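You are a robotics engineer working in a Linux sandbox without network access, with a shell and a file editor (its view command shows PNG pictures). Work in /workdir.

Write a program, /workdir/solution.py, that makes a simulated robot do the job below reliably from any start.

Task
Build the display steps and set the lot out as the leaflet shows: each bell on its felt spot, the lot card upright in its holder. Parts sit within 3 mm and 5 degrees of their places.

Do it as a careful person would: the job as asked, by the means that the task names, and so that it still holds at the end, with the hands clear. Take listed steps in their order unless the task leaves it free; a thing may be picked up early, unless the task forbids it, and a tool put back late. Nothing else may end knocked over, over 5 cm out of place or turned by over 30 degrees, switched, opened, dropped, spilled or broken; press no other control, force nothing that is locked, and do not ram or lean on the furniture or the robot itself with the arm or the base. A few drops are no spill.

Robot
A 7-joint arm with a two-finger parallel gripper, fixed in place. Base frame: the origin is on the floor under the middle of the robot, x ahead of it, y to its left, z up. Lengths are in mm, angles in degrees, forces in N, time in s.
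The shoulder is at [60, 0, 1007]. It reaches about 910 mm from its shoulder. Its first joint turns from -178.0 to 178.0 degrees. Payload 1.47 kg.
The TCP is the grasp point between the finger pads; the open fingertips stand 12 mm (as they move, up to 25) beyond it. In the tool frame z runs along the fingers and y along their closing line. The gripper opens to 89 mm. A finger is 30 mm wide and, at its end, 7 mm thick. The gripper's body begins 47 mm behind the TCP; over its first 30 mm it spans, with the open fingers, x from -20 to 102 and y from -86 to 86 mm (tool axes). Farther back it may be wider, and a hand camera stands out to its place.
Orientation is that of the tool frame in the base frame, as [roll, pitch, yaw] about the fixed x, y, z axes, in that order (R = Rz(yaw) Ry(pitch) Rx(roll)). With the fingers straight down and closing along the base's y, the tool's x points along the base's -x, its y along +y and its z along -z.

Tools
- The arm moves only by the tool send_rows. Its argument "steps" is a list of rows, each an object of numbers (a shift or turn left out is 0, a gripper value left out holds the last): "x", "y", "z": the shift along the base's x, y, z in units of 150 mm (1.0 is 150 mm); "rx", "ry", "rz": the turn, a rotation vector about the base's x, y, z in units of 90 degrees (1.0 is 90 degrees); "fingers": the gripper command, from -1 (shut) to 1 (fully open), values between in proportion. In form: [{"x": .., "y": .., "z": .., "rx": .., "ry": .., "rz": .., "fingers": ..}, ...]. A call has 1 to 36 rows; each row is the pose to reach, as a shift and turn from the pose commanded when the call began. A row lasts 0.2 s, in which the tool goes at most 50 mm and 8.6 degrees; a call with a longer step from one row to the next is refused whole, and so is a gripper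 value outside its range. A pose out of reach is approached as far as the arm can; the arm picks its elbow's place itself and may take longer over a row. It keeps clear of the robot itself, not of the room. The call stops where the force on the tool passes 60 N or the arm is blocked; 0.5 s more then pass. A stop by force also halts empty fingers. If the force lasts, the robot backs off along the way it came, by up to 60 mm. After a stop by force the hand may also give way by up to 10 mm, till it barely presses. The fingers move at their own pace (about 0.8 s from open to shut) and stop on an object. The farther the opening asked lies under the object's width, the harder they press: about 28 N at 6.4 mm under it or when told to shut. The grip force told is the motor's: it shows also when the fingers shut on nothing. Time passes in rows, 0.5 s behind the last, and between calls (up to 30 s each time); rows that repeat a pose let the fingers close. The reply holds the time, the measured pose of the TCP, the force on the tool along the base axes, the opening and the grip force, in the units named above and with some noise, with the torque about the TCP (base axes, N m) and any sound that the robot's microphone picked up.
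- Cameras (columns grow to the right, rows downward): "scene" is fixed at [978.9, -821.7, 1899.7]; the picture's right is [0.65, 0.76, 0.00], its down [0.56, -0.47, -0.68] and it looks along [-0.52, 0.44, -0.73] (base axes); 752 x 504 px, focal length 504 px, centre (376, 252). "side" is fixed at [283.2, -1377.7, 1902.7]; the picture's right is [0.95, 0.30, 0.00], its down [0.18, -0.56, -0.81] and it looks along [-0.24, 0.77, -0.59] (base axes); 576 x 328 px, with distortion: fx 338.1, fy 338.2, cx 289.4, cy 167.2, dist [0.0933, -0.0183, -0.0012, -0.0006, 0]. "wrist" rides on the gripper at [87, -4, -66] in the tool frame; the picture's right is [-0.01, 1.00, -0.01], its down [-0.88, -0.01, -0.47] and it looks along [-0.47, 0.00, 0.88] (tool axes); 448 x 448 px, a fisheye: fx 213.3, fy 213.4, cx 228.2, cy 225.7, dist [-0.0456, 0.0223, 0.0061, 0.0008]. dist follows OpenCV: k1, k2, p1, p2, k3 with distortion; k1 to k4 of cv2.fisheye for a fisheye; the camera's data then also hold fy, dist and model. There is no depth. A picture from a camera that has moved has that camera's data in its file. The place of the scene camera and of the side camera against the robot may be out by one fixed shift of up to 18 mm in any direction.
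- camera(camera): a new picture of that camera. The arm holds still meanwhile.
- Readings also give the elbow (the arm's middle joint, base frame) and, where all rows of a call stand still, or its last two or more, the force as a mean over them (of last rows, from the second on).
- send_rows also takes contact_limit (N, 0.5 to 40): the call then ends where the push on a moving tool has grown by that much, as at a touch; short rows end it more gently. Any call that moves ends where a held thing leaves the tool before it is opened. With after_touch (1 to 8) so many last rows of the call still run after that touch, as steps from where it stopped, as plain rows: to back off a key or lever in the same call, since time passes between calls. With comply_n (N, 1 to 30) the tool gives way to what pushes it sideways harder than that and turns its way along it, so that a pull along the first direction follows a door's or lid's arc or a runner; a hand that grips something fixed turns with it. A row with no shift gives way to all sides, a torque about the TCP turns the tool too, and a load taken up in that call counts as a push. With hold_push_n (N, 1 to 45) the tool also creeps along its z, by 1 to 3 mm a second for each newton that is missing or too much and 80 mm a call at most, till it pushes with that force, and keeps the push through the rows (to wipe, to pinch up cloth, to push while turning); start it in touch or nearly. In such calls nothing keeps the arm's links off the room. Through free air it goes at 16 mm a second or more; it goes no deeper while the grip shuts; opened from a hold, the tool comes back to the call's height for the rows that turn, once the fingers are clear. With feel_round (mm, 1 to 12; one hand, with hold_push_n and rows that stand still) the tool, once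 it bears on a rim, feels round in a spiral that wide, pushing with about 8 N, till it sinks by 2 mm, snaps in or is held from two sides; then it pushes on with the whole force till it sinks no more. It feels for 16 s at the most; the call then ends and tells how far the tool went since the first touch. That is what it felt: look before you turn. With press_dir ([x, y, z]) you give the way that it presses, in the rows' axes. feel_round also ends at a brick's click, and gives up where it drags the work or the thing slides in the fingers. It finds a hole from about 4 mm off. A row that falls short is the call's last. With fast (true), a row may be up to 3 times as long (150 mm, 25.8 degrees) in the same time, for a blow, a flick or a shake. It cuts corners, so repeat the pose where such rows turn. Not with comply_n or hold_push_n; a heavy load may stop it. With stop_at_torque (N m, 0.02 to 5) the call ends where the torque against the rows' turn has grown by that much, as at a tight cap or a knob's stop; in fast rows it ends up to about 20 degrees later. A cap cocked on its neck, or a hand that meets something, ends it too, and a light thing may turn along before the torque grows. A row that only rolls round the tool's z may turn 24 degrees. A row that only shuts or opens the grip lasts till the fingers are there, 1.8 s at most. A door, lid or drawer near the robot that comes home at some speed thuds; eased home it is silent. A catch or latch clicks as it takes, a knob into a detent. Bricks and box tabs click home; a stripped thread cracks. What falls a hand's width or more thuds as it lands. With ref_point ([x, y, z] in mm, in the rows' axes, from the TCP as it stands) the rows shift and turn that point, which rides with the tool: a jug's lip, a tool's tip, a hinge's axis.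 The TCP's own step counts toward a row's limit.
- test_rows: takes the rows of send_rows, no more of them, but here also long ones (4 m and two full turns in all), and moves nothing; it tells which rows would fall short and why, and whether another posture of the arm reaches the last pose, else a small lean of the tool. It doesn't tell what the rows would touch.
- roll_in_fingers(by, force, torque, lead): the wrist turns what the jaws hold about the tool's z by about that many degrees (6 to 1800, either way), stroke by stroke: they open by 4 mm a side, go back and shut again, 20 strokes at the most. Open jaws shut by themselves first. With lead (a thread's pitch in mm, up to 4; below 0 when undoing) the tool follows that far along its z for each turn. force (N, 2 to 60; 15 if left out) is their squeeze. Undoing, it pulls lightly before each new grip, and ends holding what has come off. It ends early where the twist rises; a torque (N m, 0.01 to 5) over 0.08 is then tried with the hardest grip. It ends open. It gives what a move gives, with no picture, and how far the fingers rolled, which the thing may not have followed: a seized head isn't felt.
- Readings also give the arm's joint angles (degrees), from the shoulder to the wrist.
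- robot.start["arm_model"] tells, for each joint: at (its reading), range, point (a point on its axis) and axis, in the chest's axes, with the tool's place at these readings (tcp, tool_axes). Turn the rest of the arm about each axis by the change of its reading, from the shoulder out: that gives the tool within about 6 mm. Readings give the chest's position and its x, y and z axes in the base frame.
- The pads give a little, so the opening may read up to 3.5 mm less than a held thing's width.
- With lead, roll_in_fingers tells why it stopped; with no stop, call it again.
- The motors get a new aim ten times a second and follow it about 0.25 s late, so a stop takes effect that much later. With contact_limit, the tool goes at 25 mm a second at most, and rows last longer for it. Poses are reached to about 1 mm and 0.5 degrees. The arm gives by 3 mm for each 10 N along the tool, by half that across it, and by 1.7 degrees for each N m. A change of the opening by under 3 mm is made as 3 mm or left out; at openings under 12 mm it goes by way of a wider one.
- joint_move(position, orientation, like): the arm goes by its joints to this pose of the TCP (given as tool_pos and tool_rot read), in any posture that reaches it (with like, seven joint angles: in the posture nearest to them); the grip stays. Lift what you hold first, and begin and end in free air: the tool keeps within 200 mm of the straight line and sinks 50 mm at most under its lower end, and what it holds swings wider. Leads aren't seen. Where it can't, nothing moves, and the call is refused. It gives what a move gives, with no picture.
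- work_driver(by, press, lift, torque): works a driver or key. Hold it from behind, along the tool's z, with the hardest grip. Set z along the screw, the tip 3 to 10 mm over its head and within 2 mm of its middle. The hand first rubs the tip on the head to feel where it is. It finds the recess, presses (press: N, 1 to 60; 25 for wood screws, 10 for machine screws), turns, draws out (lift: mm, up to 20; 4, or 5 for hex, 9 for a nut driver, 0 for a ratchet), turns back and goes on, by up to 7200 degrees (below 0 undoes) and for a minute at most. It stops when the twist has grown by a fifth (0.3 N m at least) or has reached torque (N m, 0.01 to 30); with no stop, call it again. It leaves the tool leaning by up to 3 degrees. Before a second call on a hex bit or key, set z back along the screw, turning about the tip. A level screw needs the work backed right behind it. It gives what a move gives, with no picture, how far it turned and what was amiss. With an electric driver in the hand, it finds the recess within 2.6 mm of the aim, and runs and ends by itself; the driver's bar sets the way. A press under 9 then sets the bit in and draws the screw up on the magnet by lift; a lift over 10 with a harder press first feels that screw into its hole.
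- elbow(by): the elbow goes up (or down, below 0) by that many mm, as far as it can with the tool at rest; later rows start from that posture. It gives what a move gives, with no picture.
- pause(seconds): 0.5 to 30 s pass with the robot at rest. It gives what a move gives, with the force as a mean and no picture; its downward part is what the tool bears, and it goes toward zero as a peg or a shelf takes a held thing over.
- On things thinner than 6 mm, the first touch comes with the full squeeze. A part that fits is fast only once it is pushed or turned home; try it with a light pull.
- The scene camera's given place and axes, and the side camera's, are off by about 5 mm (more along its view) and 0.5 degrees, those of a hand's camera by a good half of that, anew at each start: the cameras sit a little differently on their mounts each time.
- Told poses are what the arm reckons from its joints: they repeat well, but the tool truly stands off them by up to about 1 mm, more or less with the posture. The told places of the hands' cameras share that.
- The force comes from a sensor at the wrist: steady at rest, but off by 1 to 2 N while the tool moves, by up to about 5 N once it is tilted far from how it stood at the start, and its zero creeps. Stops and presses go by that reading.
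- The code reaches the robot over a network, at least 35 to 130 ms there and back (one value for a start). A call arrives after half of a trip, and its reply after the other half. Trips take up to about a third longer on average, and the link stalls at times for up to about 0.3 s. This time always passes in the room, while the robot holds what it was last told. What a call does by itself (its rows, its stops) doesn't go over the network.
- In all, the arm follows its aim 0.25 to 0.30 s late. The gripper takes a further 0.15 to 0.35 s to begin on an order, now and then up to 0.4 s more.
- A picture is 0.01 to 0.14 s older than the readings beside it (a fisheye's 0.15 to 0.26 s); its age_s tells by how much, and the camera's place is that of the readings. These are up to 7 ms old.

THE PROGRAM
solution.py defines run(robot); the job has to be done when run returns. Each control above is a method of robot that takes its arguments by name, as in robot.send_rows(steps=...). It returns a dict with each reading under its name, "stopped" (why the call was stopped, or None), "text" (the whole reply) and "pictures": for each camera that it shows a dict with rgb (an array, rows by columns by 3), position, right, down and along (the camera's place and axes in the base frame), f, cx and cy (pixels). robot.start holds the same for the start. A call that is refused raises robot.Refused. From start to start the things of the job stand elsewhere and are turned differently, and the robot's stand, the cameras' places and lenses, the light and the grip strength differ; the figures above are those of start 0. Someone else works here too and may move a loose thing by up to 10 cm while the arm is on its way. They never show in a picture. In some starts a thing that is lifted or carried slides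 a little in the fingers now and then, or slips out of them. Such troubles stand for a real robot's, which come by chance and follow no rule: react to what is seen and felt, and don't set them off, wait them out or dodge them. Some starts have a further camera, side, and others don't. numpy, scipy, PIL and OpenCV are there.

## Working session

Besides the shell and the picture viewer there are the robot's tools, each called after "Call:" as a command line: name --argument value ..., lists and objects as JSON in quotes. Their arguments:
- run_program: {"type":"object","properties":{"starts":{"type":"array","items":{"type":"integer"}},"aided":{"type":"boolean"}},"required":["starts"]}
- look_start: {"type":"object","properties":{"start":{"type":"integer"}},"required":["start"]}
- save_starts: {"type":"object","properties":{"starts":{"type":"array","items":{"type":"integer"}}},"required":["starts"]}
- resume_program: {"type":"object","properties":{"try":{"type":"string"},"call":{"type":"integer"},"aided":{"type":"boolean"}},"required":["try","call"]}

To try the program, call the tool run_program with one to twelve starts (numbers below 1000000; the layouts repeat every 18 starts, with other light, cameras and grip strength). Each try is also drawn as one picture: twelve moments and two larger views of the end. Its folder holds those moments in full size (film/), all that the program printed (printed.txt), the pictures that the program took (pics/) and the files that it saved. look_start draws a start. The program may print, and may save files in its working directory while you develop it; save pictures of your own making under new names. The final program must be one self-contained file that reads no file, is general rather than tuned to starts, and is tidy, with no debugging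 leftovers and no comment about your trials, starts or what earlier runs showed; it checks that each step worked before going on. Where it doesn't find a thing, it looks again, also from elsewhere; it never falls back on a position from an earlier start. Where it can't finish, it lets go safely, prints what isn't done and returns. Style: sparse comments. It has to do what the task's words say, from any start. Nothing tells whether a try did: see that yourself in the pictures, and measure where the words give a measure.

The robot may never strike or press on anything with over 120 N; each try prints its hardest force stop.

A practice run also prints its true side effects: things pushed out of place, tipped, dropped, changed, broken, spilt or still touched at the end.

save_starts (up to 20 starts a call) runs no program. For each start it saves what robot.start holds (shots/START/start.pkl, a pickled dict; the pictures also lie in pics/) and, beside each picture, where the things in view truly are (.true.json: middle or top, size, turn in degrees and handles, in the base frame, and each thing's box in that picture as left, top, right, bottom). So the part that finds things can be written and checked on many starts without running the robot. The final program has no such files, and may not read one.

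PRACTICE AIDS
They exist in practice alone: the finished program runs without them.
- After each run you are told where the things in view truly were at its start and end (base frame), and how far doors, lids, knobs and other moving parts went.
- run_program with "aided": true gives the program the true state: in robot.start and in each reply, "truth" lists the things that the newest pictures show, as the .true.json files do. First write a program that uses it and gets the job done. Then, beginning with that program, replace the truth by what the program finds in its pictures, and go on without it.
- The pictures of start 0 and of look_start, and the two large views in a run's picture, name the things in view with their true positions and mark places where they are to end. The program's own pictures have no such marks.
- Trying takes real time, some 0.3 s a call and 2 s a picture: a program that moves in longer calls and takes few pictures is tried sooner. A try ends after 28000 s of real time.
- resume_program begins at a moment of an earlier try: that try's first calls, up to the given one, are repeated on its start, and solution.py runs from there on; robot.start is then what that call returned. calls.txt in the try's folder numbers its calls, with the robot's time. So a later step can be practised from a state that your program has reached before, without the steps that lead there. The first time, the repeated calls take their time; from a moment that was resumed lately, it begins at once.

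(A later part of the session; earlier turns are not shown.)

```bash
cd /workdir; cat src/50_search.py src/55_colours.py src/60_grasps.py src/70_eyes.py
```

```text
# ---------------------------------------------------------------- finding things

def edge_field(image):
    """The direction of edges as a doubled angle; its length tells how clear they are."""
    log = np.log(image + 25)
    grey = log.mean(2, keepdims=True)
    channels = np.concatenate([grey, 1.8 * (log - grey)], 2)
    gy, gx = np.gradient(channels, axis=(0, 1))
    tensor = np.stack([(gx * gx - gy * gy).sum(2), (2 * gx * gy).sum(2), (gx * gx + gy * gy).sum(2)], 2)
    return tensor[..., :2] / (0.5 * tensor[..., 2:] + 0.5 * cv2.dilate(tensor[..., 2], None)[..., None] + 0.03 ** 2)


def shade_field(image):
    """How much brighter or darker than its surroundings each place is."""
    grey = np.log(image.mean(2) + 15)
    return np.tanh(2 * (grey - cv2.GaussianBlur(grey, (0, 0), 14)))[..., None]


def redness(image):
    return np.log(image + 25) @ np.float32([1, -2, 1])


def red_field(image):
    red = redness(image)
    return np.tanh(15 * (red - cv2.GaussianBlur(red, (0, 0), 2)))[..., None]


class Map:
    """Views laid on level planes around a place; what truly lies at a plane's height agrees in all of them."""

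    def __init__(self, views, centre, half, cell):
        self.views, self.cell = views, cell
        self.corner = np.r_[np.asarray(centre)[:2] - half, 0]
        self.size = int(2 * half / cell / 4) * 4

    def images(self, height):
        steps = (np.arange(self.size // 4) * 4 + 1.5) * self.cell
        points = self.corner + Z * height + X * steps[:, None] + Y * steps[:, None, None]
        for view in self.views:
            seen = cv2.erode(view.shows(points).astype(np.float32), None)
            pixels, seen = (cv2.resize(a, (self.size, self.size)) for a in (view.project(points), seen))
            yield sample(view.smooth, pixels), seen[..., None]

    def field(self, height, kind):
        total, count = 0, 0
        for image, seen in self.images(height):
            total, count = total + kind(image) * seen, count + seen
        return (total / np.maximum(count, min(1.5, len(self.views)))).astype(np.float32)

    def agreement(self, height):
        fields = [edge_field(image) * seen for image, seen in self.images(height)]
        return sum((a * b).mean() for a, b in itertools.combinations(fields, 2))

    def match(self, base, points, weights, kind, yaws):
        """The best score and yaw at each place, for marks whose weights(yaw) are compared with a field."""
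        levels = np.round(points[:, 2] / 3)
        fields = {k: self.field(base + points[levels == k, 2].mean(), kind) for k in set(levels)}
        top, top_yaw = np.full((2, self.size, self.size), -9.0)
        for yaw in yaws:
            cells = np.round(points @ turn(Z * yaw).T / self.cell).astype(int)[:, 1::-1]
            middle, marks, score = np.abs(cells).max(0), weights(yaw) / len(points), 0
            for level, field in fields.items():
                kernel = np.zeros((*(2 * middle + 1), field.shape[2]), np.float32)
                np.add.at(kernel, tuple((cells + middle)[levels == level].T), marks[levels == level])
                for image, part in zip(cv2.split(field), cv2.split(kernel)):
                    score = score + cv2.filter2D(image, -1, part, borderType=cv2.BORDER_CONSTANT)
            top_yaw[score > top] = yaw
            top = np.maximum(top, score)
        return top, top_yaw

    def peaks(self, score, yaws, base, count, apart):
        rows, columns = np.nonzero(score == ndimage.maximum_filter(score, int(2 * apart / self.cell) + 1))
        order = np.argsort(-score[rows, columns])[:count]
        return [Pose(self.corner + (c * self.cell, r * self.cell, base), turn(Z * yaws[r, c]))
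                for r, c in zip(rows[order], columns[order])]

    def candidates(self, shape, base, yaws, count, apart=20, rest=None):
        """Likely poses of a shape: upright by its level edges, in another rest by its outline from above."""
        if rest is None:
            rest, (points, tangents) = Pose(), shape.level_edges()
        else:
            eye = rest.inv(Z * 300)
            points, tangents = shape.seen_from(eye, 200)
            keep = ~shape.hides(eye, points) & (np.abs(tangents @ rest.R[2]) < 0.9)
            points, tangents = rest(points[keep]), tangents[keep] @ rest.R.T

        def weights(yaw):
            doubled = 2 * (np.arctan2(tangents[:, 1], tangents[:, 0]) + np.radians(yaw + 90))
            return np.c_[np.cos(doubled), np.sin(doubled)]

        scores = self.match(base, points, weights, edge_field, yaws)
        return [pose @ rest for pose in self.peaks(*scores, base, count, apart)]


def find(name, shape, area, base, yaws, count, others):
    """Fitted candidates for a part that stands upright."""
    for pose in area.candidates(shape, base, yaws, count):
        thing = Thing(name, shape, pose)
        thing.support = fit(thing, area.views, (30, 30, 1, 0, 0, 20), others, (4, 3, 2, 2))
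        yield thing


def find_tumbled(name, shape, area, levels, others):
    """Fitted candidates for a part that may lie or lean anyhow."""
    for tumble, base in itertools.product(TUMBLES[name], levels.max() + np.array([-12, 2])):
        points = shape.points @ turn(tumble).T
        rest = Pose(-np.r_[points.mean(0)[:2], points[:, 2].min()], turn(tumble))
        for pose in area.candidates(shape, base, range(0, 360, 4), 3, 12, rest):
            thing = Thing(name, shape, pose)
            thing.support = fit(thing, area.views, LOOSE, others, (10, 8, 6, 5, 4, 3, 2, 2), Pose(thing.points.mean(0)))
            thing.askew = thing.pose.tilt > 2.5 or np.abs(levels - thing.pose.p[2]).min() > 2.5
            if not thing.askew:
                thing.pose = Pose(thing.pose.p, turn(Z * thing.pose.yaw))
            if thing.support > 0.62:
                yield thing


def find_lying_card(area, height, scale):
    """Candidates for the card lying face up, fitted by its print: its edges do not show on a pale table."""
    x, y, z = np.meshgrid(np.arange(-33, 34), -CARD[1], np.arange(2, 49))
    points = np.stack([x, y, z], -1).reshape(-1, 3) * scale
    border, title, line = (np.maximum(np.abs(x) - a, np.abs(z - b) - c) for a, b, c in PRINT.values())
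    red = 1.0 * (np.abs(border) < 1)
    inks = np.array([ndimage.gaussian_filter(ink, 1).ravel() for ink in (red, -red - (title < 0) - 0.7 * (line < 0))])
    inks, middle = unit(inks - inks.mean(1, keepdims=True)), points.mean(0)

    def misfit(pose, step):
        spots = (pose.turned(step[3:], middle) + step[:3])(points)
        images = [sample(view.smooth, view.project(spots)) for view in area.views]
        shades = np.array([(redness(image), image[:, 1]) for image in images])
        return (unit(shades - shades.mean(2, keepdims=True)) - inks).ravel()

    for tilt in (68, 90, 112):
        rest = Pose(R=turn(X * -tilt)) @ Pose(-middle)
        scores = area.match(height, rest(points), lambda yaw: inks[0, :, None], red_field, range(0, 360, 4))
        for pose in [peak @ rest for peak in area.peaks(*scores, height, 3, 15)]:
            for _ in range(12):
                error = misfit(pose, np.zeros(6))
                slopes = np.array([misfit(pose, step) - misfit(pose, -step) for step in np.eye(6) / 2])
                step = np.linalg.solve(slopes @ slopes.T + 1e-3 * np.eye(6), -2 * slopes @ error)
                pose = pose.turned(step[3:], middle) + step[:3]
            yield Thing("card", card_shape(scale), pose, 1.1 - error @ error / 4 / len(area.views))


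def settle(thing, levels, views, others):
    """Puts a thing on the level that it fits best; the first is preferred."""
    before, tried = support(thing, views, others), []
    for thing.pose in [thing.pose + Z * (level - thing.foot) for level in levels]:
        tried.append((fit(thing, views, FLAT, others, (4, 3, 2, 2)) - 0.06 * bool(tried), thing.pose))
    score, thing.pose = best(tried)
    thing.support += score - before


def work_height(views, centre):
    """The height at which the views agree best."""
    eye = np.mean([view.pose.p[2] for view in views])
    coarse = max(eye - np.geomspace(250, 800, 45), key=lambda z: Map(views, centre, eye - z, (eye - z) / 75).agreement(z))
    return max(coarse + np.arange(-15, 16, 3), key=Map(views, centre, 400, 3).agreement)


def find_board(views):
    """The board and the kit's scale, before anything about the place is known."""
    centre = np.mean([view.pose.p for view in views], 0)
    height, found = work_height(views, centre), []
    for guess in (0.93, 0.99):
        for pose in Map(views, centre, 600, 3.5).candidates(board_shape(guess), height + 4, np.arange(0, 360, 3), 2, 60):
            for quarter in (0, 90, 180, 270):
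                board = Thing("board", board_shape(guess), pose @ Pose(R=turn(Z * quarter)))
                found.append((board, calibrate(board, guess, views, (6, 5, 4, 3, 2), loose=0)))
    return max(found, key=lambda pair: pair[0].support)


def find_leaflet(views, centre, table):
    """Finds the sheet by the two dark pictures on the white of its lowest row."""
    slope = Pose(R=turn(X * 60))
    grid = np.array([(x, y, 0) for x in range(-288, 95, 6) for y in (-26, -13, 0, 13, 26)], float)
    dark = (np.abs(grid[:, 0]) < 34) | ((np.abs(grid[:, 0] + 202) < 22) & (grid[:, 1] < 5))
    light = (np.abs(grid[:, 0]) > 41) & (np.abs(grid[:, 0] + 202) > 42)
    weights = (light * np.where(np.abs(grid[:, 0]) < 70, 2, 0.6) - 2 * dark)[:, None]
    area, base = Map(views, centre, 700, 4), table - slope(Y * SHEET[2])[2]
    scores = area.match(base, slope(grid), lambda yaw: weights, shade_field, azimuth(centre) - np.arange(0, 180, 2))
    found = []
    for pose in area.peaks(*scores, base, 4, 40):
        leaflet = Thing("leaflet", leaflet_shape(), pose @ slope)
        fit(leaflet, views, FLAT, (), (8, 6, 4))
        leaflet.support = fit(leaflet, views, LEVEL, (), (4, 3, 2))
        found.append(leaflet)
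    return max(found, key=lambda thing: thing.support)


# ---------------------------------------------------------------- telling the bells apart

TINTS = dict(  # log(red / green) and log(blue / green) against white paper
    brass=(0.16, -0.56), nickel=(-0.02, 0.02), copper=(0.45, -0.32),
    blue=(-0.23, 0.39), red=(0.71, -0.22), green=(-0.34, -0.5))
METALS, ENAMELS = ("brass", "nickel", "copper"), ("blue", "red", "green")
ROWS = (("knob", METALS), ("enamel", ENAMELS), ("tall", METALS))
HANDLES = dict(enamel=TINTS["brass"], tall=(0.26, -0.23))


def tint(colours, white):
    red, green, blue = np.log(np.median(colours, 0) / white + 0.08)
    return np.array([red - green, blue - green])


def tint_error(seen, wanted, vivid=(0.7, 1.4)):
    wanted = np.array(wanted)
    return np.linalg.norm(seen - wanted * np.clip(seen @ wanted / (wanted @ wanted), *vivid))


def read_plan(view, leaflet):
    """The bells' names by row (front first) and column, the paper's colour and the worst misfit."""
    def colours(points):
        return sample(view.rgb, view.project(leaflet.pose(points)))

    white = np.median(colours([(x, y, 0) for x in (-44, -42, 42, 44) for y in range(-30, 31, 5)]), 0)
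    ring = np.array([heading(a) * r for a in range(0, 360, 20) for r in (2.8, 3.6)])
    plan, misfit = [], 0
    for y, (kind, finishes) in zip(DOWELS, ROWS):
        seen = [tint(colours(ring + (X * k * FELT[0] + Y * (y + CHEEK_Y)) * PLAN), white) for k in (-1, 0, 1)]
        cost = np.array([[tint_error(spot, TINTS[finish], (0.4, 0.9)) for finish in finishes] for spot in seen])
        spots, picks = linear_sum_assignment(cost)
        plan.append([f"{finishes[k]} {kind}" for k in picks])
        misfit = max(misfit, cost[spots, picks].max())
    return plan, white, misfit


def bell_colours(bell, heights, views, others):
    """Per view, the colours on the near side of a bell at some heights."""
    colours = []
    for view in views:
        side = azimuth(bell.pose.inv(view.pose.p))
        points = bell.pose([heading(side + a) * np.interp(z, bell.shape.heights, bell.shape.radii) + Z * z
                            for z in heights for a in range(-70, 71, 10)])
        keep = view.shows(points) & ~covered(view.pose.p, points, [t for t in others if t is not bell])
        if keep.mean() > 0.5:
            colours.append(sample(view.smooth, view.project(points[keep])))
    return colours


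def bell_likeness(bell, views, others, white):
    """How well a fitted bell answers to each name of its kind: by outline and colours; nickel is faint but gleams."""
    shape, scores = bell.shape, {}
    body, dome, handle = (bell_colours(bell, heights, views, others) for heights in (
        (10, 14, 18, 21), shape.shoulder + np.arange(-4, 5), shape.heights[-1] - np.array([3, 6, 9])))
    if min(len(body), len(dome), len(handle)) < min(2, len(views)):
        return scores
    gleam = np.log(np.median([c.mean(1).max() for c in dome]) / np.median(np.vstack(body)))
    nickel = support(bell, views, others, 0.015) + min(gleam, 0.4) - 0.36
    for finish in dict(ROWS)[shape.kind]:
        errors = [tint_error(tint(np.vstack(seen), white), wanted) / (0.2 + 0.9 * np.linalg.norm(wanted))
                  for seen, wanted in ((body, TINTS[finish]), (handle, HANDLES.get(shape.kind, TINTS[finish])))]
        doubt = errors[0] ** 2 + 0.4 * errors[1] ** 2 + 0.06 * bell.fallen
        scores[f"{finish} {shape.kind}"] = (nickel if finish == "nickel" else bell.support) - doubt
    return scores


def bell_candidates(shape, area, base, others, fallen):
    spots = np.array([heading(a) * r + Z * shape.shoulder for r in (3, 7, 15, 19) for a in range(0, 360, 20)])
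    bright = np.where(np.hypot(spots[:, :1], spots[:, 1:2]) < 10, 1, -1)
    poses = area.candidates(shape, base, [0], 16)
    poses += area.peaks(*area.match(base, spots, lambda yaw: bright, shade_field, [0]), base, 8, 20)
    if fallen:
        poses += area.candidates(shape, base, range(0, 360, 10), 24, 10, shape.lying)
    for pose in poses:
        bell = Thing(shape.kind, shape, pose)
        bell.support = fit(bell, area.views, FLAT if bell.fallen else UPRIGHT, others)
        if bell.fallen:
            bell.support = fit(bell, area.views, (30, 30, 1, 1, 1, 20), others, (3, 2, 2))
            bell.pose = Pose(bell.pose.p, turn(Z * azimuth(bell.pose.R[:, 2])) @ turn(Y * bell.pose.tilt))
        yield bell


def name_bells(names, candidates, views, others, white):
    """The best candidate for each name; its support allows for the colours."""
    places = []
    for bell in candidates:
        place = next((p for p in places if np.linalg.norm(p[0] - bell.pose(Z * 15)) < 25), None)
        if place is None:
            place = (bell.pose(Z * 15), {})
            places.append(place)
        for name, score in bell_likeness(bell, views, others, white).items():
            if name not in place[1] or score > place[1][name].support:
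                place[1][name] = Thing(name, bell.shape, bell.pose, score)
    scores = np.array([[found[name].support if name in found else -9 for _, found in places] for name in names])
< truncated lines 286-310 >
...10), (110, 30, -52)), ((-55, 0, -300), (55, 60, -150)))
SLACK = dict(tread=7, card=14)  # of the open fingers
DEPTHS = dict(cheek=TENON, brace=BRACE[2], tread=11, card=BOARD["holder"][2])  # of the joints
JOINTS = dict(  # how high a part may be felt to stand when it is in, and its play along the pads
    cheek=(4.5, 0.7), brace=(9, 1.1), tread=(4, 1.3))
SLIDE = dict(  # how freely a held part is refitted along the pads, downward and about the closing line; its longest slide
    cheek=(0.3, 2, 2, 32), brace=(1, 2, 0.15, 7), tread=(1, 2, 2, 11), card=(0, 0, 0, 0))


def turns_of(kind):
    """The turns about its upright axis that leave a part looking the same."""
    return range(0, 360, 15) if kind in BELLS else (0,) if kind == "cheek" else (0, 180)


def alike(kind, pose):
    return [pose @ Pose(R=turn(Z * angle)) for angle in turns_of(kind)]


class Grasp:
    """The tool's pose in a part's frame."""

    def __init__(self, kind, hold, lean, scale):
        y, z, side, width = hold
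        self.width, self.lean = width * scale, lean
        self.opening = self.width + SLACK.get(kind, 16)
        self.squeeze = self.width - 10 if width > 20 else 0
        self.feel = 18 if kind == "tread" or hold in EDGEWAYS else 0  # this last stretch is found by touch
        self.pad = Z * (fingertip(self.width) - 12)
        R = downward(side, lean)
        self.pose = Pose((0, y * scale, z * scale + (15 if abs(lean) > 60 else 12)) - R @ self.pad, R)
        if hold in EDGEWAYS:
            self.pose = Pose(Z * self.width / 2, turn(X * 90)) @ self.pose
        if kind == "cheek" and abs(lean) > 45:  # the fingertips end at its far face
            self.pose += X * np.sign(R[0, 2]) * (CHEEK_X - np.abs(R[0]) @ (15, 0, 12))

    def frame(self, tool):
        """An upright frame between the pads, y along the closing line."""
        return Pose(tool(self.pad), turn(Z * (azimuth(tool.R[:, 1]) - 90)))


def upward(tool):
    """The steepest way up between the pads."""
    return unit(Z - tool.R[:, 1] * tool.R[2, 1])


def clearance(tool, opening, things):
    """The least distance between the hand and the things; the board counts as a floor under the hand's body."""
    board, *others = things
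    half, tip = opening / 2, fingertip(opening)
    hand = [((-15, 0, -47), (15, half + reach, tip - end)) for reach, end in FINGER]
    hand = np.array(hand + list(BODY))
    holder = board.points[board.points[:, 2] > board.pose.p[2] + 3]
    points = tool.inv(np.vstack([holder] + [thing.points for thing in others]))[:, None]
    points[..., 1] = np.abs(points[..., 1])
    corners = [corner for (x0, _, z0), (x1, y, z1) in BODY for corner in itertools.product((x0, x1), (-y, y), (z0, z1))]
    height = tool(corners)[:, 2].min() - holder[:, 2].max()
    return min(height, np.linalg.norm(points - np.clip(points, hand[:, 0], hand[:, 1]), axis=2).min())


# ---------------------------------------------------------------- the table

class Scene:
    """What the hand camera has found out about the table."""

    def __init__(self, robot, arm):
        self.robot, self.arm, self.kin = robot, arm, arm.kin
        self.mount = Pose()
        self.camera = arm.pose.inv(robot.start["pictures"]["wrist"]["position"])
        self.board = self.scale = self.plan = self.white = None
        self.things, self.last_seen, self.trays = [], {}, {}

    def loose(self, name=None):
        return [t for t in self.things if t.kind in HOLDS and t not in self.board.riders and name in (None, t.name)]

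    def lacks(self, name):
        return sum(t.name == name for t in self.things) < COUNTS.get(name, 1)

    def forget(self, thing):
        self.things.remove(thing)
        self.last_seen[thing.name] = thing.pose.p

    def over_board(self, thing):
        return np.abs(self.board.pose.inv(thing.pose.p)[:2]).max() < BOARD["half_y"] * self.scale

    def levels(self, kind):
        """The heights that a part may stand on, the usual one first and the board's last."""
        usual = (-1.8, -9.6) if kind == "tread" else (-9.6,)
        return self.board.pose.p[2] + np.array([*usual, -BOARD["thick"], 0]) * self.scale

    # -------- moving and looking

    def travel(self, goal, *then, load=None):
        """Goes to a pose, or to a place above it, over the top of all that is near the way."""
        arm, kin = self.arm, self.kin
        ends = [(kin.bearing(p), np.linalg.norm((p - kin.shoulder)[:2])) for p in (arm.aim.p, goal.p)]
        way = np.array([kin.shoulder + heading(bearing) * radius for bearing, radius in np.linspace(*ends, 12)])
        hang = -min((arm.pose.inv(load.points) @ end.R[2]).min() for end in (arm.aim, goal)) if load else 0
        margin, width = (90, 330) if min(arm.aim.tilt, goal.tilt) < 120 else (35, 150)
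        height = -np.inf
        for points in (t.points for t in self.things if t is not load and t.kind != "leaflet"):
            if np.linalg.norm((points[:, None] - way)[..., :2], axis=2).min() < width:
                height = max(height, points[:, 2].max() + margin + max(hang, 30))
        if arm.aim.p[2] < height - 5:
            arm.move(kin.within_reach(arm.aim + Z * (height - arm.aim.p[2])))
        arm.swing(kin.within_reach(goal + Z * max(0, height - goal.p[2])), goal, *then)

    def look(self):
        self.arm.rest()
        picture = self.robot.camera(camera="wrist")["pictures"]["wrist"]
        return View(picture, self.arm.pose, self.arm.width, self.mount)

    def look_from(self, eye, side, lean):
        R = downward(side, lean)
        goal = self.kin.within_reach(Pose(eye - R @ self.camera, R))
        while self.things and clearance(goal, OPEN, self.things) < 30:
            goal = self.kin.within_reach(goal + Z * 15)
        self.travel(goal)
        self.arm.move(goal)
        return self.look()

    def overview(self, bearings=(0, 30, 60)):
        return [self.look_from(self.kin.shoulder + heading(b) * 500 + Z * 190, b, 25) for b in bearings]

    def look_around(self, centre, height, radius=70, phase=0):
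        bearing = self.kin.bearing(centre)
        middle = np.r_[centre[:2], self.board.pose.p[2] + height] - heading(bearing) * 25
        return [self.look_from(middle + heading(bearing + phase + a) * radius, bearing, 22) for a in (-110, 0, 110)]

    def face(self, seat):
        """A slanting view of a place on the board from its front."""
        bearing = self.kin.bearing(seat.p)
        return self.look_from(seat((0, -100, 175)), bearing + np.clip(wrap(seat.yaw - 90 - bearing), -145, 145), 0)

    # -------- the first look

    def survey(self):
        self.arm.grip(OPEN)
        for bearings in ((0, 30, 60), (50, 25, -10), (0, -30, -60), (60, 90, 120)):
            views = self.overview(bearings)
            if self.measure_board(views):
                break
        else:
            raise Trouble("the board was not found")
        self.read_leaflet(views)
        area = Map(views, self.board.pose.p, 600, 2.5)
        for kind in ("cheek", "tread", "tall"):
            self.spot(kind, area)
        for tray, kinds in (("bells", BELLS), ("treads", ["tread"])):
            places = [t.pose.p for t in self.things if t.kind in kinds]
            if places:
                self.trays[tray] = np.median(places, 0)
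        if "bells" in self.trays:
            views = self.look_around(self.trays["bells"], 260)
            self.things = [t for t in self.things if t.kind not in BELLS]
            self.spot("tall", Map(views, self.trays["bells"], 240, 1.5))

    def measure_board(self, views):
        """Finds the board, and calibrates the camera and the kit's scale on it."""
        self.mount.p, self.mount.R = np.zeros(3), np.eye(3)
        self.board, self.scale = find_board(views)
        if self.board.support < 0.5:
            return False
        centre = self.board.pose.p
        bearing = self.kin.bearing(centre)
        close = [self.look_from(centre + heading(bearing + side) * out + Z * height, bearing + side, lean)
                 for side, lean, out, height in ((-120, 0, 80, 200), (-80, 35, -30, 200), (0, -15, 110, 170),
                                                 (0, 20, 0, 200), (80, 35, -30, 200), (120, 0, 80, 200))]
        self.scale = calibrate(self.board, self.scale, views + close, (8, 6, 4, 3, 2, 2, 2))
        return min(support(self.board, [view]) for view in close) > 0.55

    def read_leaflet(self, views):
        centre = self.board.pose.p
        for back, height in ((170, 230), (140, 200), (200, 260)):
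            leaflet = find_leaflet(views, centre, centre[2] - BOARD["thick"] * self.scale)
            front = azimuth(leaflet.pose.R[:, 2])
            self.things = [self.board, leaflet]
            views = views + [self.look_from(leaflet.pose.p + heading(front) * back + Z * height, front + 180, 35)]
            fit(leaflet, views, LEVEL, (), (4, 3, 2))
            plan = Thing("plan", leaflet_shape(plan_only=True), leaflet.pose)
            if fit(plan, views[-1:], (2, 2, 2, 0, 0, 0), (), (3, 2, 2)) > 0.7:
                self.plan, self.white, misfit = read_plan(views[-1], plan)
                if misfit < 0.35:
                    return
        raise Trouble("the leaflet could not be read")

    # -------- keeping track

    def in_sight(self, thing, views):
        """Whether at least two of the views show most of a thing's upper part."""
        points, others = thing.points, [t for t in self.things if t is not thing]
        points = points[points[:, 2] >= points[:, 2].mean()]
        return sum((v.shows(points) & ~covered(v.pose.p, points, others)).mean() > 0.55 for v in views) >= 2

    def has_room(self, thing):
        middle = thing.points.mean(0)
        return np.linalg.norm((middle - self.kin.shoulder)[:2]) < 880 and all(
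            np.linalg.norm(t.points.mean(0) - middle) > 20 and np.linalg.norm(t.points - middle, axis=1).min() > 10
            for t in self.things)

    def spot(self, kind, area):
        """Adds the parts of a kind (for a bell, all bells) that are missing and show in an area."""
        levels = self.levels(kind)
        if kind in BELLS:
            names = [name for row in self.plan for name in row if self.lacks(name)]
            floors = [(area, levels[0])] + [(Map(area.views, t.pose.p, 130, 1.5), t.points[:, 2].max())
                                            for t in self.board.riders if t.kind == "tread"]
            found = [bell for kind, floor in itertools.product(sorted({name.split()[1] for name in names}), floors)
                     for bell in bell_candidates(Bell(kind, self.scale), *floor, self.things, bool(self.last_seen))]
            found = name_bells(names, filter(self.has_room, found), area.views, self.things, self.white)
        else:
            yaws = np.arange(0, 360 / len(turns_of(kind)), dict(brace=1.5, tread=2).get(kind, 3))
            shape = shape_of(kind, self.scale)
            found = list(find(kind, shape, area, levels[0], yaws, 25 if kind == "card" else 8, self.things))
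            if kind in TUMBLES and kind in self.last_seen:
                found += find_tumbled(kind, shape, Map(area.views, self.last_seen[kind], 260, 2.5), levels, self.things)
            if kind == "card" and kind in self.last_seen:
                found += find_lying_card(Map(area.views, self.last_seen[kind], 160, 1.5), levels[0] + 6, self.scale)
        needed = 0.4 if kind in BELLS else 0.62 if kind == "card" and kind in self.last_seen else 0.56
        for thing in sorted(found, key=lambda t: -t.support):
            if self.lacks(thing.name) and self.has_room(thing) and self.in_sight(thing, area.views):
                if not (thing.fallen or thing.askew) and thing.foot < levels.max():
                    settle(thing, levels[-1:] if self.over_board(thing) else levels[:-1], area.views, self.things)
                if thing.support > needed:
                    self.things.append(thing)

    def search(self, name):
        """Looks for a part where it or its tray was last seen, then all over the table."""
        kind = name.split()[-1]
        tray = self.trays.get("bells" if kind in (*BELLS, "cheek") else "treads", self.board.pose.p)
        centre = self.last_seen.get(name, tray)
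        self.arm.grip(OPEN)
        for centre, height, phase in ((centre, 260, 0), (None, 0, 0), (tray, 290, 60), (centre, 220, 180)):
            gone = []
            if centre is None:
                area = Map(self.overview(), self.board.pose.p, 600, 2.5)
            else:
                area = Map(self.look_around(centre, height, phase=phase), centre, 260, 1.5)
                gone = [t for t in self.loose() if self.in_sight(t, area.views)
                        and support(t, area.views, self.things) < (0.2 if t.kind in BELLS else 0.4)]
            for thing in gone:
                self.forget(thing)
            for wanted in [name] + [t.name for t in gone]:
                if self.lacks(wanted):
                    self.spot(wanted.split()[-1], area)
            if not self.lacks(name):
                return
        if not self.loose(name):
            raise Missing(f"the {name} was not found")

    def confirm(self, thing, views):
        """Refits a thing near its known place. False if the newest view does not show it there."""
        before, tried = thing.pose, []
        freedom = LOOSE if thing.askew else (30, 30, 0.1, 0, 0, 20)
        for reaches in ((3, 2, 2), (8, 6, 4, 3, 2, 2)):
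            thing.move_to(before)
            tried.append((fit(thing, views, freedom, self.things, reaches), thing.pose))
        thing.move_to(best(tried)[1])
        thing.support = support(thing, views[-1:], self.things)
        if not thing.seen:
            thing.move_to(before)
        return thing.seen

    def lean_of(self, card, seat, views, faults=()):
        """Fits the card as it may lean in its slot, seated or in one of the faulty poses."""
        pivot, tried = seat + Z * 5, []
        for lean, fault in itertools.product((-6, -3, 0, 3, 6), (Pose(), *faults)):
            card.pose = pivot @ Pose(R=turn(X * lean)) @ fault @ pivot.inv @ seat
            tried.append((fit(card, views, (1, 0.2, 0, 5, 0, 0.2), self.things, (3, 2, 2), pivot), card.pose))
        card.support, card.pose = best(tried)
        return card.pose.tilt

    def follow_board(self, view):
        """Refits the board with all that is on it; finds it anew if it has been moved."""
        if self.confirm(self.board, [view]):
            return
        before, tried = self.board.pose, []
        area = Map([view], before.p, 280, 2)
        for pose in area.candidates(self.board.shape, before.p[2], before.yaw + np.arange(-60, 61, 2), 8):
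            self.board.move_to(pose)
            if self.confirm(self.board, [view]):
                tried.append((self.board.support, self.board.pose))
        self.board.move_to(best(tried)[1] if tried else before)
        if not tried:
            raise Trouble("the board is not where it was")
```

```bash
cd /workdir; cat src/80_job.py | head -290
```

```text
# ---------------------------------------------------------------- the job

class Step:
    def __init__(self, name, seat):
        self.name, self.seat = name, seat
        self.part = None  # set once it is done


class Job:
    def __init__(self, robot):
        self.arm = Arm(robot)
        self.kin = self.arm.kin
        self.scene = Scene(robot, self.arm)
        self.steps = []
        self.part = self.grasp = self.origin = None  # what the hand holds, how, and where it came from
        self.taken = self.held = None  # its pose in the tool frame, at first and now
        self.parking = None
        self.turning_place = None  # for the card, while it is upside down

    def list_steps(self):
        """Each part with its pose on the board, in the leaflet's order."""
        rows = [(y + CHEEK_Y, z - TENON) for y, z in zip(DOWELS, STEPS)]
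        steps = [("cheek", (x, CHEEK_Y, -TENON)) for x in (-SPAN, SPAN)]
        steps += [("brace", (0, CHEEK_Y + np.mean(NOTCH[:2]), rows[2][1] - BRACE[2]))]
        steps += [("tread", (0, y, z)) for y, z in rows]
        for (y, z), names in list(zip(rows, self.scene.plan))[::-1]:
            steps += [(name, (k * FELT[0], y, z + TREAD[2] + FELT[2])) for k, name in zip((-1, 0, 1), names)]
        steps += [("card", (0, BOARD["holder_y"], 0))]
        return [Step(name, Pose(np.array(place) * self.scene.scale)) for name, place in steps]

    # -------- choosing a grasp

    def above(self, tool, rise):
        return self.kin.within_reach(tool + upward(tool) * rise)

    def best_pose(self, part, poses, grasp):
        """The pose of the part at which the hand has most room and reach, or None."""
        others = [t for t in self.scene.things if t is not part]
        options = []
        for pose in poses:
            tool = pose @ grasp.pose
            room = clearance(tool + upward(tool) * grasp.feel, grasp.opening, others)
            twist = abs(wrap(azimuth(tool.R[:, 0]) - self.kin.bearing(tool.p)))
            if room > 2:
                options.append((min(room, 20) - twist / 40, pose, tool))
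        for _, pose, tool in sorted(options, key=lambda option: -option[0]):
            raised = tool + (Z * 100 - heading(self.kin.bearing(tool.p)) * 24)
            if self.kin.posture(raised, tool + Z * 40, tool) is not None:
                return pose
        return None

    def ways(self, part, seat):
        """Ways to move a part, the simplest first: leans to take it and to set it down, holds, and poses to end in."""
        kind, board, scale = part.kind, self.scene.board.pose, self.scene.scale
        if kind in BELLS and part.fallen:  # it is set down tilted and rights itself
            yield np.add(STAND_UP, (part.pose.tilt, 0)), HOLDS[kind], alike(kind, board @ seat)
        else:
            yield zip(LEANS, LEANS), HOLDS[kind], alike(kind, board @ seat)
        if kind == "brace" and part.fallen:
            yield zip(LEANS[:5], LEANS), EDGEWAYS, [board @ Pose(pose.p * scale, pose.R) for pose in EASEL]
        if kind == "cheek":
            spots = [board @ Pose(np.array(PARKING) * scale, turn(Z * angle)) for angle in range(0, 360, 15)]
            leans = sorted(SIDEWAYS, key=lambda lean: abs(lean - part.pose.tilt))
            yield zip(leans, leans), HOLDS[kind][2:], spots
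            if part.fallen:
                flat = Pose(Z * CHEEK_X * scale, turn(Y * np.copysign(90, -part.pose.R[2, 0]))) @ Pose((0, -10, -50))
                for leans, holds in FLATWAYS:
                    yield zip(leans, leans), holds, [spot @ flat for spot in spots]

    def choose_grasps(self, part, seat):
        """How to take a part, how to set it down, and where to park it if it cannot go straight to its seat."""
        poses = [part.pose] if part.fallen and part.kind in BELLS else alike(part.kind, part.pose)
        for detour, (pairs, holds, ends) in enumerate(self.ways(part, seat)):
            for leans, hold in itertools.product(pairs, holds):
                first, last = (Grasp(part.kind, hold, lean, self.scene.scale) for lean in leans)
                start = self.best_pose(part, poses, first)
                end = start and self.best_pose(part, ends, last)
                if end:
                    part.pose = start
                    return first, last, end if detour else None
        return None

    # -------- picking up

    def pick(self, step):
        scene = self.scene
        if scene.lacks(step.name):
            scene.search(step.name)
        if step.name == "card" and scene.loose("card")[0].fallen:
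            self.stand_up(*scene.loose("card"))
        for part in sorted(scene.loose(step.name), key=lambda t: (
                not (t.askew or scene.over_board(t)), -round(t.pose.tilt), np.linalg.norm(t.pose.p - self.kin.shoulder))):
            choice = self.choose_grasps(part, step.seat)
            if choice:
                break
        try:
            if not choice:
                raise Trouble(f"there is no way to grip the {part.name}")
            grasp, self.grasp, self.parking = choice
            tare = self.take(part, grasp)
        except Trouble:
            scene.forget(part)
            raise
        self.part, self.origin = part, self.parking or part.pose
        self.taken = self.held = self.arm.pose.inv @ part.pose @ Pose(R=turn(Y * (self.grasp.lean - grasp.lean)))
        self.lift(tare + (1.3 if part.kind == "card" else 3))

    def lift(self, limit):
        """Draws the part out of its tray, unless the tray comes along."""
        arm, part, tool = self.arm, self.part, self.arm.aim
        arm.move(tool + Z * 20, step=10)
        if arm.load > limit:
            arm.rest()
        if arm.load > limit:
            arm.move(tool, step=4)
            self.part = None
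            self.let_go()
            raise Trouble(f"the {part.name} was stuck in its rack")
        arm.move(tool + Z * 30, tool + Z * 40, self.above(tool, 100), step=20)

    def take(self, part, grasp):
        """Closes the fingers on a part. Tells the load that the empty hand read."""
        scene, arm = self.scene, self.arm
        scene.travel(self.above(part.pose @ grasp.pose, 110), part.pose @ grasp.pose)
        arm.grip(grasp.opening)
        views = []
        for rise in (110, 45):
            arm.move(self.above(part.pose @ grasp.pose, rise), step=20)
            views.append(scene.look())
            if not scene.confirm(part, views):
                raise Trouble(f"the {part.name} is not where it was")
        tare = arm.load
        self.reach_round(part, grasp)
        idle = arm.twist
        arm.grip(grasp.squeeze)
        arm.rest()
        if abs(arm.width - grasp.width) > min(3, 0.6 * grasp.width):
            arm.grip(grasp.opening)
            raise Trouble(f"the fingers missed the {part.name}")
        for _ in range(6):
            if part.kind == "card" and abs(arm.twist - idle) > 0.05:  # twisted, it would jam in its rack
                arm.move(arm.aim.turned(Z * np.copysign(0.7, arm.twist - idle), grasp.pad))
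        frame = grasp.frame(arm.pose)
        if part.kind in BELLS:
            part.pose = part.pose + frame.R @ Y * -frame.inv(part.pose.p)[1]
        else:
            fit(part, [scene.look()], (0.5, 1, 0, 0, 0, 0.5), scene.things, frame=frame)
        return tare

    def reach_round(self, part, grasp):
        """Feels the open fingers down on both sides of a part."""
        arm, tool = self.arm, part.pose @ grasp.pose + -self.arm.lag
        up, rolled = upward(tool), part.fallen and part.kind in BELLS
        arm.move(tool + up * 40)
        near = 8
        if part.fallen or part.askew:  # it may lie close to a rim
            arm.grip(grasp.width + 7)
            near = 24 if rolled else 14
        if not arm.move(tool + up * near, step=5, contact_limit=6):
            raise Trouble(f"the fingers met something above the {part.name}")
        if part.kind == "tread":  # the gaps beside it only take fingers that are nearly shut
            self.sink(tool + up * 8)
            arm.grip(grasp.width + 1)
        self.sink(tool)
        if rolled:
            self.make_room(part, tool, (5, -5, 10, -10, 16, -16), enough=9)
        elif part.kind == "tread" and not part.askew:
            self.make_room(part, tool, (4, -3.2), enough=2)

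    def sink(self, tool):
        """Brings the open fingers down to a pose, or to just above what stops them."""
        if not self.arm.move(tool, step=2, contact_limit=6):
            self.arm.move(Pose(self.arm.pose.p + upward(tool), tool.R))

    def make_room(self, part, tool, shifts, enough):
        """Nudges the part between the fingers aside till they sink near enough to their pose."""
        arm, start = self.arm, part.pose
        inward = tool.R[:, 1] * np.copysign(1, (self.scene.trays.get("treads", tool.p) - tool.p) @ tool.R[:, 1])
        for shift in np.outer(shifts, inward):
            height = arm.aim.p[2] - tool.p[2]
            if height < enough:
                return
            part.pose = start + shift
            arm.move(tool + (shift + Z * (height + 0.5)), step=2, contact_limit=6)
            self.sink(tool + shift)

    # -------- a fallen card

    def stand_up(self, card):
        """Pushes the low edge of a propped card toward its prop with one pad, till the card stands against that."""
        arm, scene = self.arm, self.scene
        scene.forget(card)
        top_down, length = card.pose.tilt > 90, CARD[2] * scene.scale
        uphill = card.pose.R[:, 2] * (-1 if top_down else 1)
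        if uphill[2] < 0.22 or abs(card.slope) > 6:
            raise Missing("the fallen card lies too flat to be stood up")
        ahead, (tray, table, _) = unit(uphill * [1, 1, 0]), scene.levels("card")
        edge = card.pose((np.clip(card.pose.inv(self.origin.p)[0], -18, 18), 0, length * top_down)) - ahead * 3
        edge[2] = min(tray, table, key=lambda level: abs(level - card.foot))
        way = ahead * (length * uphill @ ahead + 4)
        tool, opening = self.plan_push(edge, way)
        scene.travel(tool + Z * 60, tool)
        arm.grip(opening)
        arm.move(tool + Z * 60, tool + Z * 30, step=10)
        tare = arm.load
        if self.lower(tool + -arm.lag, step=1.2) > 4:
            raise Trouble("the fingers met something beside the card")
        for _ in range(8):
            if arm.load < tare - 0.6:  # pressing, the finger would drag the tray
                arm.move(arm.aim + Z * 0.3)
        for end in [arm.aim + way] * 3:
            arm.move(end, step=1.5, contact_limit=5)
        arm.move(arm.aim + ahead * -8, step=1)
        arm.move(arm.aim + Z * 70, step=10)
        self.turning_place = Pose((*(edge + way + ahead * (-30 if edge[2] == tray else 66))[:2], tray),
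                                  turn(Z * card.pose.yaw)) if top_down else None
        scene.search("card")
        if scene.loose("card")[0].fallen:
            raise Trouble("the card did not stay up")

    def plan_push(self, edge, way):
        """A pose and opening with one pad at a point, rolled so that the other finger passes over the card's rack."""
        scene, options = self.scene, []
        for opening, side in itertools.product((85, 70, 55), (1, -1)):
            roll = np.degrees((scene.levels("card")[0] + RACK - edge[2]) / opening)
            R = turn(np.cross(unit(way), Z) * roll) @ downward(azimuth(way) + side * 90)
            tool = Pose(edge + Z * 1.5 - R @ (0, -side * opening / 2, fingertip(opening)), R)
            room = min(clearance(pose, opening, scene.things) for pose in (tool, tool + way))
            if room > 2 and self.kin.posture(tool + Z * 70, tool, tool + way) is not None:
                options.append((min(room, 15), (tool, opening)))
        if not options:
            raise Missing("there is no room to stand the fallen card up")
        return best(options)[1]

    def turn_over(self):
        """Stands the held card on one edge after another; each time the loosened fingers swing back about it."""
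        arm, scene, part = self.arm, self.scene, self.part
        swings = [Pose(Z * z * scene.scale, downward(0, lean)) @ Pose(Z * -19) for z, lean in CARTWHEEL]
        others = [t for t in scene.things if t is not part]
        for shift, place in itertools.product((0, 50, -50), alike("card", self.turning_place)):
            tools = [place @ Pose(X * shift) @ hold for hold in (self.grasp.pose, *swings, self.grasp.pose)]
            if min(clearance(tool, 8, others) for tool in tools) > 2 and self.kin.posture(*tools) is not None:
                break
        else:
            raise Missing("there is no room to turn the card over")
        part.pose = arm.pose @ self.held
        scene.travel(tools[0] + Z * 60, *tools, load=part)
        for down, anew in zip(tools[::2], tools[1::2]):
            arm.move(Pose((*arm.aim.p[:2], down.p[2] + 25), arm.aim.R), down + Z * 25, down + Z * 16, step=8)
            if not -8 < self.lower(down + -arm.lag, step=1.2) < 12:
                raise Trouble("the card did not come to stand on its edge")
            self.loosen()
            arm.move(anew, step=3)
            arm.grip(0)
        self.taken = self.held = self.grasp.pose.inv
        self.origin, self.turning_place = arm.aim @ self.held, None
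        self.lift(np.inf)

    # -------- setting down

    @property
    def holding(self):
        return self.part is not None and self.arm.width > (self.grasp.width + self.grasp.squeeze) / 2

    def sight(self):
        """Measures the held part, which may have slid, in a new view."""
        part, view = self.part, self.scene.look()
        if not self.holding:
            raise Trouble("the part slipped out of the fingers")
        part.pose = view.tool @ self.held
        if part.kind in SLIDE:
            self.refit(part, view)
            self.held = view.tool.inv @ part.pose
        return view

    def refit(self, part, view):
        """Fits the held part from where it was, from short slides and, if none fits well, from long ones."""
        frame = self.grasp.frame(view.tool)
        along, down, about, farthest = SLIDE[part.kind]
        sag = 2 if part.kind == "cheek" and self.grasp.width > 20 else 0
        tilts = [0 * Y] + [3 * Y, -3 * Y] * (about > 1) + [3 * X, -3 * X] * bool(sag)

        def fitted(pose, doubt, play):
            part.pose = pose
            return fit(part, [view], (play, 0.5, down, sag, about, 0.3), self.scene.things, frame=frame) - doubt, part.pose

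        tried = [fitted(part.pose, 0.04, along)]
        for drop in np.arange(0, farthest + 1, 3.5):
            far = drop > 8
            if far and best(tried)[0] > 0.8:
```

```bash
cd /workdir; cat src/80_job.py | tail -n +291; cat src/90_run.py; head -28 src/60_grasps.py; tail -8 src/55_colours.py
```

```text
                break
            for shift, tilt in itertools.product((0, 0.13, -0.13, 0.26, -0.26) if far else [0], tilts):
                slid = frame @ Pose((X * shift - Z) * drop, turn(tilt)) @ frame.inv @ view.tool @ self.taken
                tried.append(fitted(slid, 0.04 * (drop > 0 or tilt.any()) + 0.04 * far, along + far))
        part.support, part.pose = best(tried)

    def goal(self, seat):
        return self.scene.board.pose @ seat @ self.held.inv

    def place(self, step):
        scene, arm, part = self.scene, self.arm, self.part
        turned = self.best_pose(part, alike(part.kind, scene.board.pose @ step.seat), self.grasp)
        if turned is None:
            raise Trouble(f"the place of the {part.name} is out of reach")
        seat = scene.board.pose.inv @ turned
        depth = DEPTHS.get(part.kind, 0) * scene.scale
        part.pose = arm.pose @ self.held
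        scene.travel(self.above(self.goal(seat), depth + 60), self.goal(seat), load=part)
        scene.follow_board(self.sight())
        arm.move(self.above(self.goal(seat), arm.aim.p[2] - self.goal(seat).p[2]))
        arm.move(self.above(self.goal(seat), depth + 35), step=15)
        arm.move(self.goal(seat) + Z * (depth + 20), step=5, contact_limit=4)
        before = scene.board.pose
        scene.follow_board(self.sight())
        if np.linalg.norm(scene.board.pose.p - before.p) > 8:
            raise Trouble("the board has been moved")
        if part.kind in JOINTS:
            self.insert(seat, depth)
        elif part.kind == "card":
            self.slot_in(seat, depth)
        elif not -9 < self.lower(self.goal(seat) + -arm.lag) < 15:
            raise Trouble(f"the {part.name} did not come to stand on its felt")
        tool, step.part, self.part = arm.aim, part, None
        part.pose, part.askew = scene.board.pose @ step.seat, False
        scene.board.riders.append(part)
        self.let_go()
        if self.grasp.lean > 60 or not self.make_good(step, seat, tool):
            self.inspect([step])

    def make_good(self, step, seat, tool):
        """Checks a part from just above it, and corrects a bell or the card. True once it sits well."""
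        for _ in range(6):
            views = [self.scene.look()]
            self.scene.confirm(self.scene.board, views)
            if self.sits_well(step, views, close=True):
                return True
            if step.part.kind in JOINTS or not step.part.seen:
                break
            self.set_right(step.part, seat, tool)
            self.let_go()
        return False

    def loosen(self):
        """Gives a held card just the room to settle on its edge."""
        for gap in (5.5, 6.3):
            if self.arm.width < 3.5:
                self.arm.grip(gap)
                self.arm.rest()

    def let_go(self):
        arm = self.arm
        self.loosen()
        arm.grip(self.grasp.opening)
        arm.move(self.above(arm.aim, 25), self.above(arm.aim, 60), step=12)

    def set_right(self, part, seat, tool):
        """Grips a part again: a bell is shifted onto its felt; the card is set upright and drawn off the holder's top."""
        arm, error = self.arm, np.zeros(3)
        if part.kind in BELLS:
            tool = self.scene.board.pose @ seat @ self.grasp.pose
            error = (part.pose.p - self.scene.board.pose(seat.p)) * [1, 1, 0]
        else:
            self.scene.travel(tool + Z * 50, tool)
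        arm.move(tool + (error + Z * 50), tool + (error + Z * 40), step=10)
        tool, tare = tool + -arm.lag, arm.force
        if not arm.move(tool + error, step=5, contact_limit=6):
            return
        arm.grip(0)
        if part.kind in BELLS:
            arm.move(tool + (error + Z * 4), tool + Z * 6, step=3)
            self.lower(tool)
        elif abs(part.slope) > 4:
            self.draw_along(tool + Z, self.scene.board.pose.R[:, 0] * np.copysign(13, -part.slope), tare)

    def lower(self, aim, step=2.0):
        """Slides over to above an aim and goes down till it touches. Tells how far above the aim that is."""
        arm = self.arm
        arm.move(aim + Z * (arm.pose.p[2] - aim.p[2] - 0.5), step=1)
        arm.move(aim + Z * -11, step=step, contact_limit=4)
        return arm.pose.p[2] - aim.p[2]

    def insert(self, seat, depth):
        """Lowers a part into its joints; where it lands on their rim, slides it about till it sinks."""
        arm, part = self.arm, self.part
        allowance, play = JOINTS[part.kind]
        for i in (0, 0, 1, -1, 2, -2, 3, -3):
            along, across, _ = self.grasp.frame(self.goal(seat)).R.T
            aim = self.goal(seat) + along * i * play
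            if not arm.move(aim + Z * (depth + 18), aim + Z * (depth + 6), step=5, contact_limit=4):
                raise Trouble(f"something is in the way of the {part.name}")
            aim = aim + -arm.lag
            if any(self.lower(aim + across * j * 0.6) < allowance for j in (0, 1, -1, 2, -2, 3, -3)):
                arm.move(arm.aim + Z * -10, step=2, contact_limit=6)
                self.scene.follow_board(self.sight())
                if part.pose.p[2] - self.scene.board.pose(seat.p)[2] < allowance + 2.5:
                    return
            arm.move(arm.aim + Z * (aim.p[2] + depth + 20 - arm.aim.p[2]), step=8)
            self.scene.follow_board(self.sight())
        raise Trouble(f"the {part.name} did not go in")

    def slot_in(self, seat, depth):
        """Feels the card into its slot by one corner, draws that to the slot's end and turns the card level."""
        arm, goal = self.arm, self.goal(seat)
        for side in (1, -1):
            along, across, _ = self.grasp.frame(goal).R.T * side
            corner = goal.inv(self.scene.board.pose(seat.p) + along * CARD[0] * self.scene.scale)
            aim = goal.turned(across * 14, corner) + along * -8
            if self.kin.posture(aim + Z * (depth + 18), aim) is not None:
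                break
        arm.move(aim + (Z * (depth + 18) - across * 3), step=8)
        tare, rim = arm.force, self.lower(aim + across * -3, step=1.2)
        if not any(self.lower(aim + across * j, step=1.2) < rim - 3.5 for j in np.arange(-1.5, 3.1, 0.5)):
            raise Trouble("the card did not find its slot")
        aim = Pose(arm.pose.p + Z * 1.5, aim.R)
        slide = max(rim - depth - 1, 0)
        end = aim.inv(aim(corner) + turn(across * 14) @ Z * (depth - 1.5 - slide))
        for length, gap in ((15, 0.4), (9, 0), (6, -0.4)):
            aim = self.draw_along(aim, along * length, tare) + along * -gap
            arm.move(aim)
            arm.send([aim.turned(across * -angle, end) for angle in range(1, 15)], contact_limit=4)
            if angle_between(arm.pose.R[:, 2], goal.R[:, 2]) < 3:  # else its other corner has met the holder
                break
        arm.move(arm.aim + Z * -depth, step=1.2, contact_limit=4)

    def draw_along(self, aim, way, tare):
        """Eases the card off the walls of its slot and draws it to the slot's end. Tells where the tool got to."""
        arm, across = self.arm, np.cross(Z, unit(way))
        for _ in range(5):
            arm.move(aim, step=1.5)
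            push = (arm.force - tare) @ across
            if abs(push) < 0.7:
                break
            aim += across * np.copysign(0.4, push)
        arm.move(aim + way, step=0.7, contact_limit=3)
        return Pose(arm.pose.p, aim.R)

    # -------- checking

    def sits_well(self, step, views, close):
        """Whether a part is in its place; a close look from just above it allows a stricter test."""
        part, target = step.part, self.scene.board.pose @ step.seat
        if part.kind == "card":
            if close and self.scene.lean_of(part, target, views) > 3.5:
                return False
            self.scene.lean_of(part, target, [self.scene.face(target)], COCKED)
            return part.seen and abs(part.slope) < 4
        seen = self.scene.confirm(part, views)
        error = target.inv @ part.pose
        return seen and np.linalg.norm(error.p[:2]) < (1.5 if close else 2.4) and (part.kind in BELLS or abs(error.yaw) < 3)

    def inspect(self, steps):
        """Looks at the stand from three sides, then closer at what seems amiss, and reopens those steps."""
        for step in self.amiss(steps, 300, 0):
            if self.amiss([step], 220, 180):
                self.scene.board.riders.remove(step.part)
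                step.part = None

    def amiss(self, steps, height, phase):
        scene, found = self.scene, []
        self.arm.grip(OPEN)
        views = scene.look_around(scene.board.pose(np.mean([step.seat.p for step in steps], 0)), height, height / 3, phase)
        scene.confirm(scene.board, views)
        for step in steps:
            step.part.pose = scene.board.pose @ step.seat
            views.sort(key=lambda view: len(visible_edges(view, step.part, scene.things)[0]))
            if not self.sits_well(step, views, close=False):
                found.append(step)
        return found

    def recover(self):
        """Gets the hand clear after a mishap, and notes a part that has slipped out."""
        self.arm.rest()
        if self.part and not self.holding:
            self.part.pose = self.arm.pose @ self.held
            self.scene.forget(self.part)
            self.arm.grip(self.grasp.opening)
            self.part = None
        if self.scene.things and clearance(self.arm.aim, OPEN, [t for t in self.scene.things if t is not self.part]) < 120:
            self.arm.move(self.above(self.arm.aim, 35), self.above(self.arm.aim, 70), step=12)

    def put_back(self):
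        arm, part = self.arm, self.part
        tool, part.pose = self.origin @ self.held.inv, arm.pose @ self.held
        self.scene.travel(self.above(tool, 100), tool, load=part)
        arm.move(self.above(tool, 100))
        self.sight()
        tool = self.origin @ self.held.inv
        if arm.move(tool + Z * 40, tool + Z * 8, step=5, contact_limit=6):
            arm.move(tool + Z * -6, step=1.5, contact_limit=4)
        part.pose, self.part = self.origin, None
        if self.parking:
            part.askew = part.kind == "brace"
        self.let_go()

    def carry_out(self, step):
        for attempt in range(10):
            try:
                if self.part and attempt % 2 == 0:  # it may sit badly in the fingers
                    self.put_back()
                if self.part is None:
                    self.pick(step)
                if self.turning_place and step.name == "card":
                    self.turn_over()
                if self.parking:
                    self.put_back()
                else:
                    self.place(step)
            except Trouble as trouble:
                print(f"Setting the {step.name}: {trouble}.")
                self.recover()
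                if isinstance(trouble, Missing):
                    break
            if step.part:
                return
        if self.part:
            self.put_back()

    def run(self):
        self.scene.survey()
        self.steps = self.list_steps()
        for _ in range(3):
            for step in self.steps:
                if step.part is None:
                    self.carry_out(step)
                if step.part is None and step.name in JOINTS:
                    raise Trouble(f"the {step.name} could not be set in its place")
            self.inspect([step for step in self.steps if step.part and step.name not in JOINTS])
            if all(step.part for step in self.steps):
                return
        raise Trouble("not all of the lot could be set out")

    def withdraw(self):
        self.recover()
        if self.part:
            self.put_back()


def run(robot):
    job = Job(robot)
    try:
        job.run()
        print("The steps are built and the lot is set out.")
    except Trouble as trouble:
        left = [step.name for step in job.steps if step.part is None]
        print(f"Stopped because {trouble}. Not done: {', '.join(left) or 'all of it'}.")
    try:
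        job.withdraw()
    except Trouble as trouble:
        print(f"The hand could not be taken clear: {trouble}.")
# ---------------------------------------------------------------- grasps

HOLDS = dict(  # y and z of the fingertips, side of the camera, width between the pads
    cheek=((38, 73, -90, 12), (38, 73, 90, 12), (56, 82, 0, 56), (56, 82, 180, 56)),
    brace=((0, 26, 0, 6),), tread=((0, -5, 0, 52),), card=((0, 29, 0, 2), (0, 34, 0, 2), (0, 39, 0, 2)),
    knob=((0, 28.5, 0, 13.5),), enamel=((0, 38, 0, 11.5),), tall=((0, 52, 0, 13.5),))
LEANS = (0, 10, -10, 15, -15, 20, -20, 25, -25, 30, 35, 40)
FINGER = ((7, 0), (12, 17), (18, 39), (32, 48), (46, 58))  # thickness from a distance behind the tip on
STAND_UP = ((0, 85), (-8, 85), (8, 85), (0, 75), (-8, 75), (-8, 68))  # leans to take a fallen bell and to set it down
SIDEWAYS = (85, 75, 65, 55, 50)  # leans to stand a fallen cheek up
FLATWAYS = (  # leans and holds to carry it flat, by a tenon or by its top step
    ((90, -90, 70, -70), [(y, -20.5, side, 30) for y in (52, -58) for side in (0, 180)]),
    ((105, 120, 135), HOLDS["cheek"][2:]),
    ((130, -130), [(y, -15.5, side, 30) for y in (52, -58) for side in (0, 180)]))
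PARKING = (26, 20, 0)  # where on the board it is left to be taken anew
EDGEWAYS = ((0, -6, 0, BRACE[2]), (0, -6, 180, BRACE[2]))  # holds for a brace that lies flat
EASEL = [  # its poses against the top step of the cheeks, from where it can be taken by its faces
    Pose((11.4, CHEEK_Y + RISERS[2], STEPS[2] - TENON), turn(X * -tilt))
    @ Pose((0, -BRACE[1], -18.5 / np.sin(np.radians(tilt)))) for tilt in (30, 37, 44)]
CARTWHEEL = ((25, -30), (35, 60), (35, -30), (25, 60))  # height of the card's middle and lean, to turn it over
BODY = (((-38, 0, -200), (40, 60, -47)), ((0, 0, -110), (110, 30, -52)), ((-55, 0, -300), (55, 60, -150)))
SLACK = dict(tread=7, card=14)  # of the open fingers
DEPTHS = dict(cheek=TENON, brace=BRACE[2], tread=11, card=BOARD["holder"][2])  # of the joints
JOINTS = dict(  # how high a part may be felt to stand when it is in, and its play along the pads
    cheek=(4.5, 0.7), brace=(9, 1.1), tread=(4, 1.3))
SLIDE = dict(  # how freely a held part is refitted along the pads, downward and about the closing line; its longest slide
    cheek=(0.3, 2, 2, 32), brace=(1, 2, 0.15, 7), tread=(1, 2, 2, 11), card=(0, 0, 0, 0))

        for name, score in bell_likeness(bell, views, others, white).items():
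            if name not in place[1] or score > place[1][name].support:
                place[1][name] = Thing(name, bell.shape, bell.pose, score)
    scores = np.array([[found[name].support if name in found else -9 for _, found in places] for name in names])
    rows, columns = linear_sum_assignment(np.maximum(scores, 0), maximize=True)
    return [places[c][1][names[r]] for r, c in zip(rows, columns) if scores[r, c] > 0]
```

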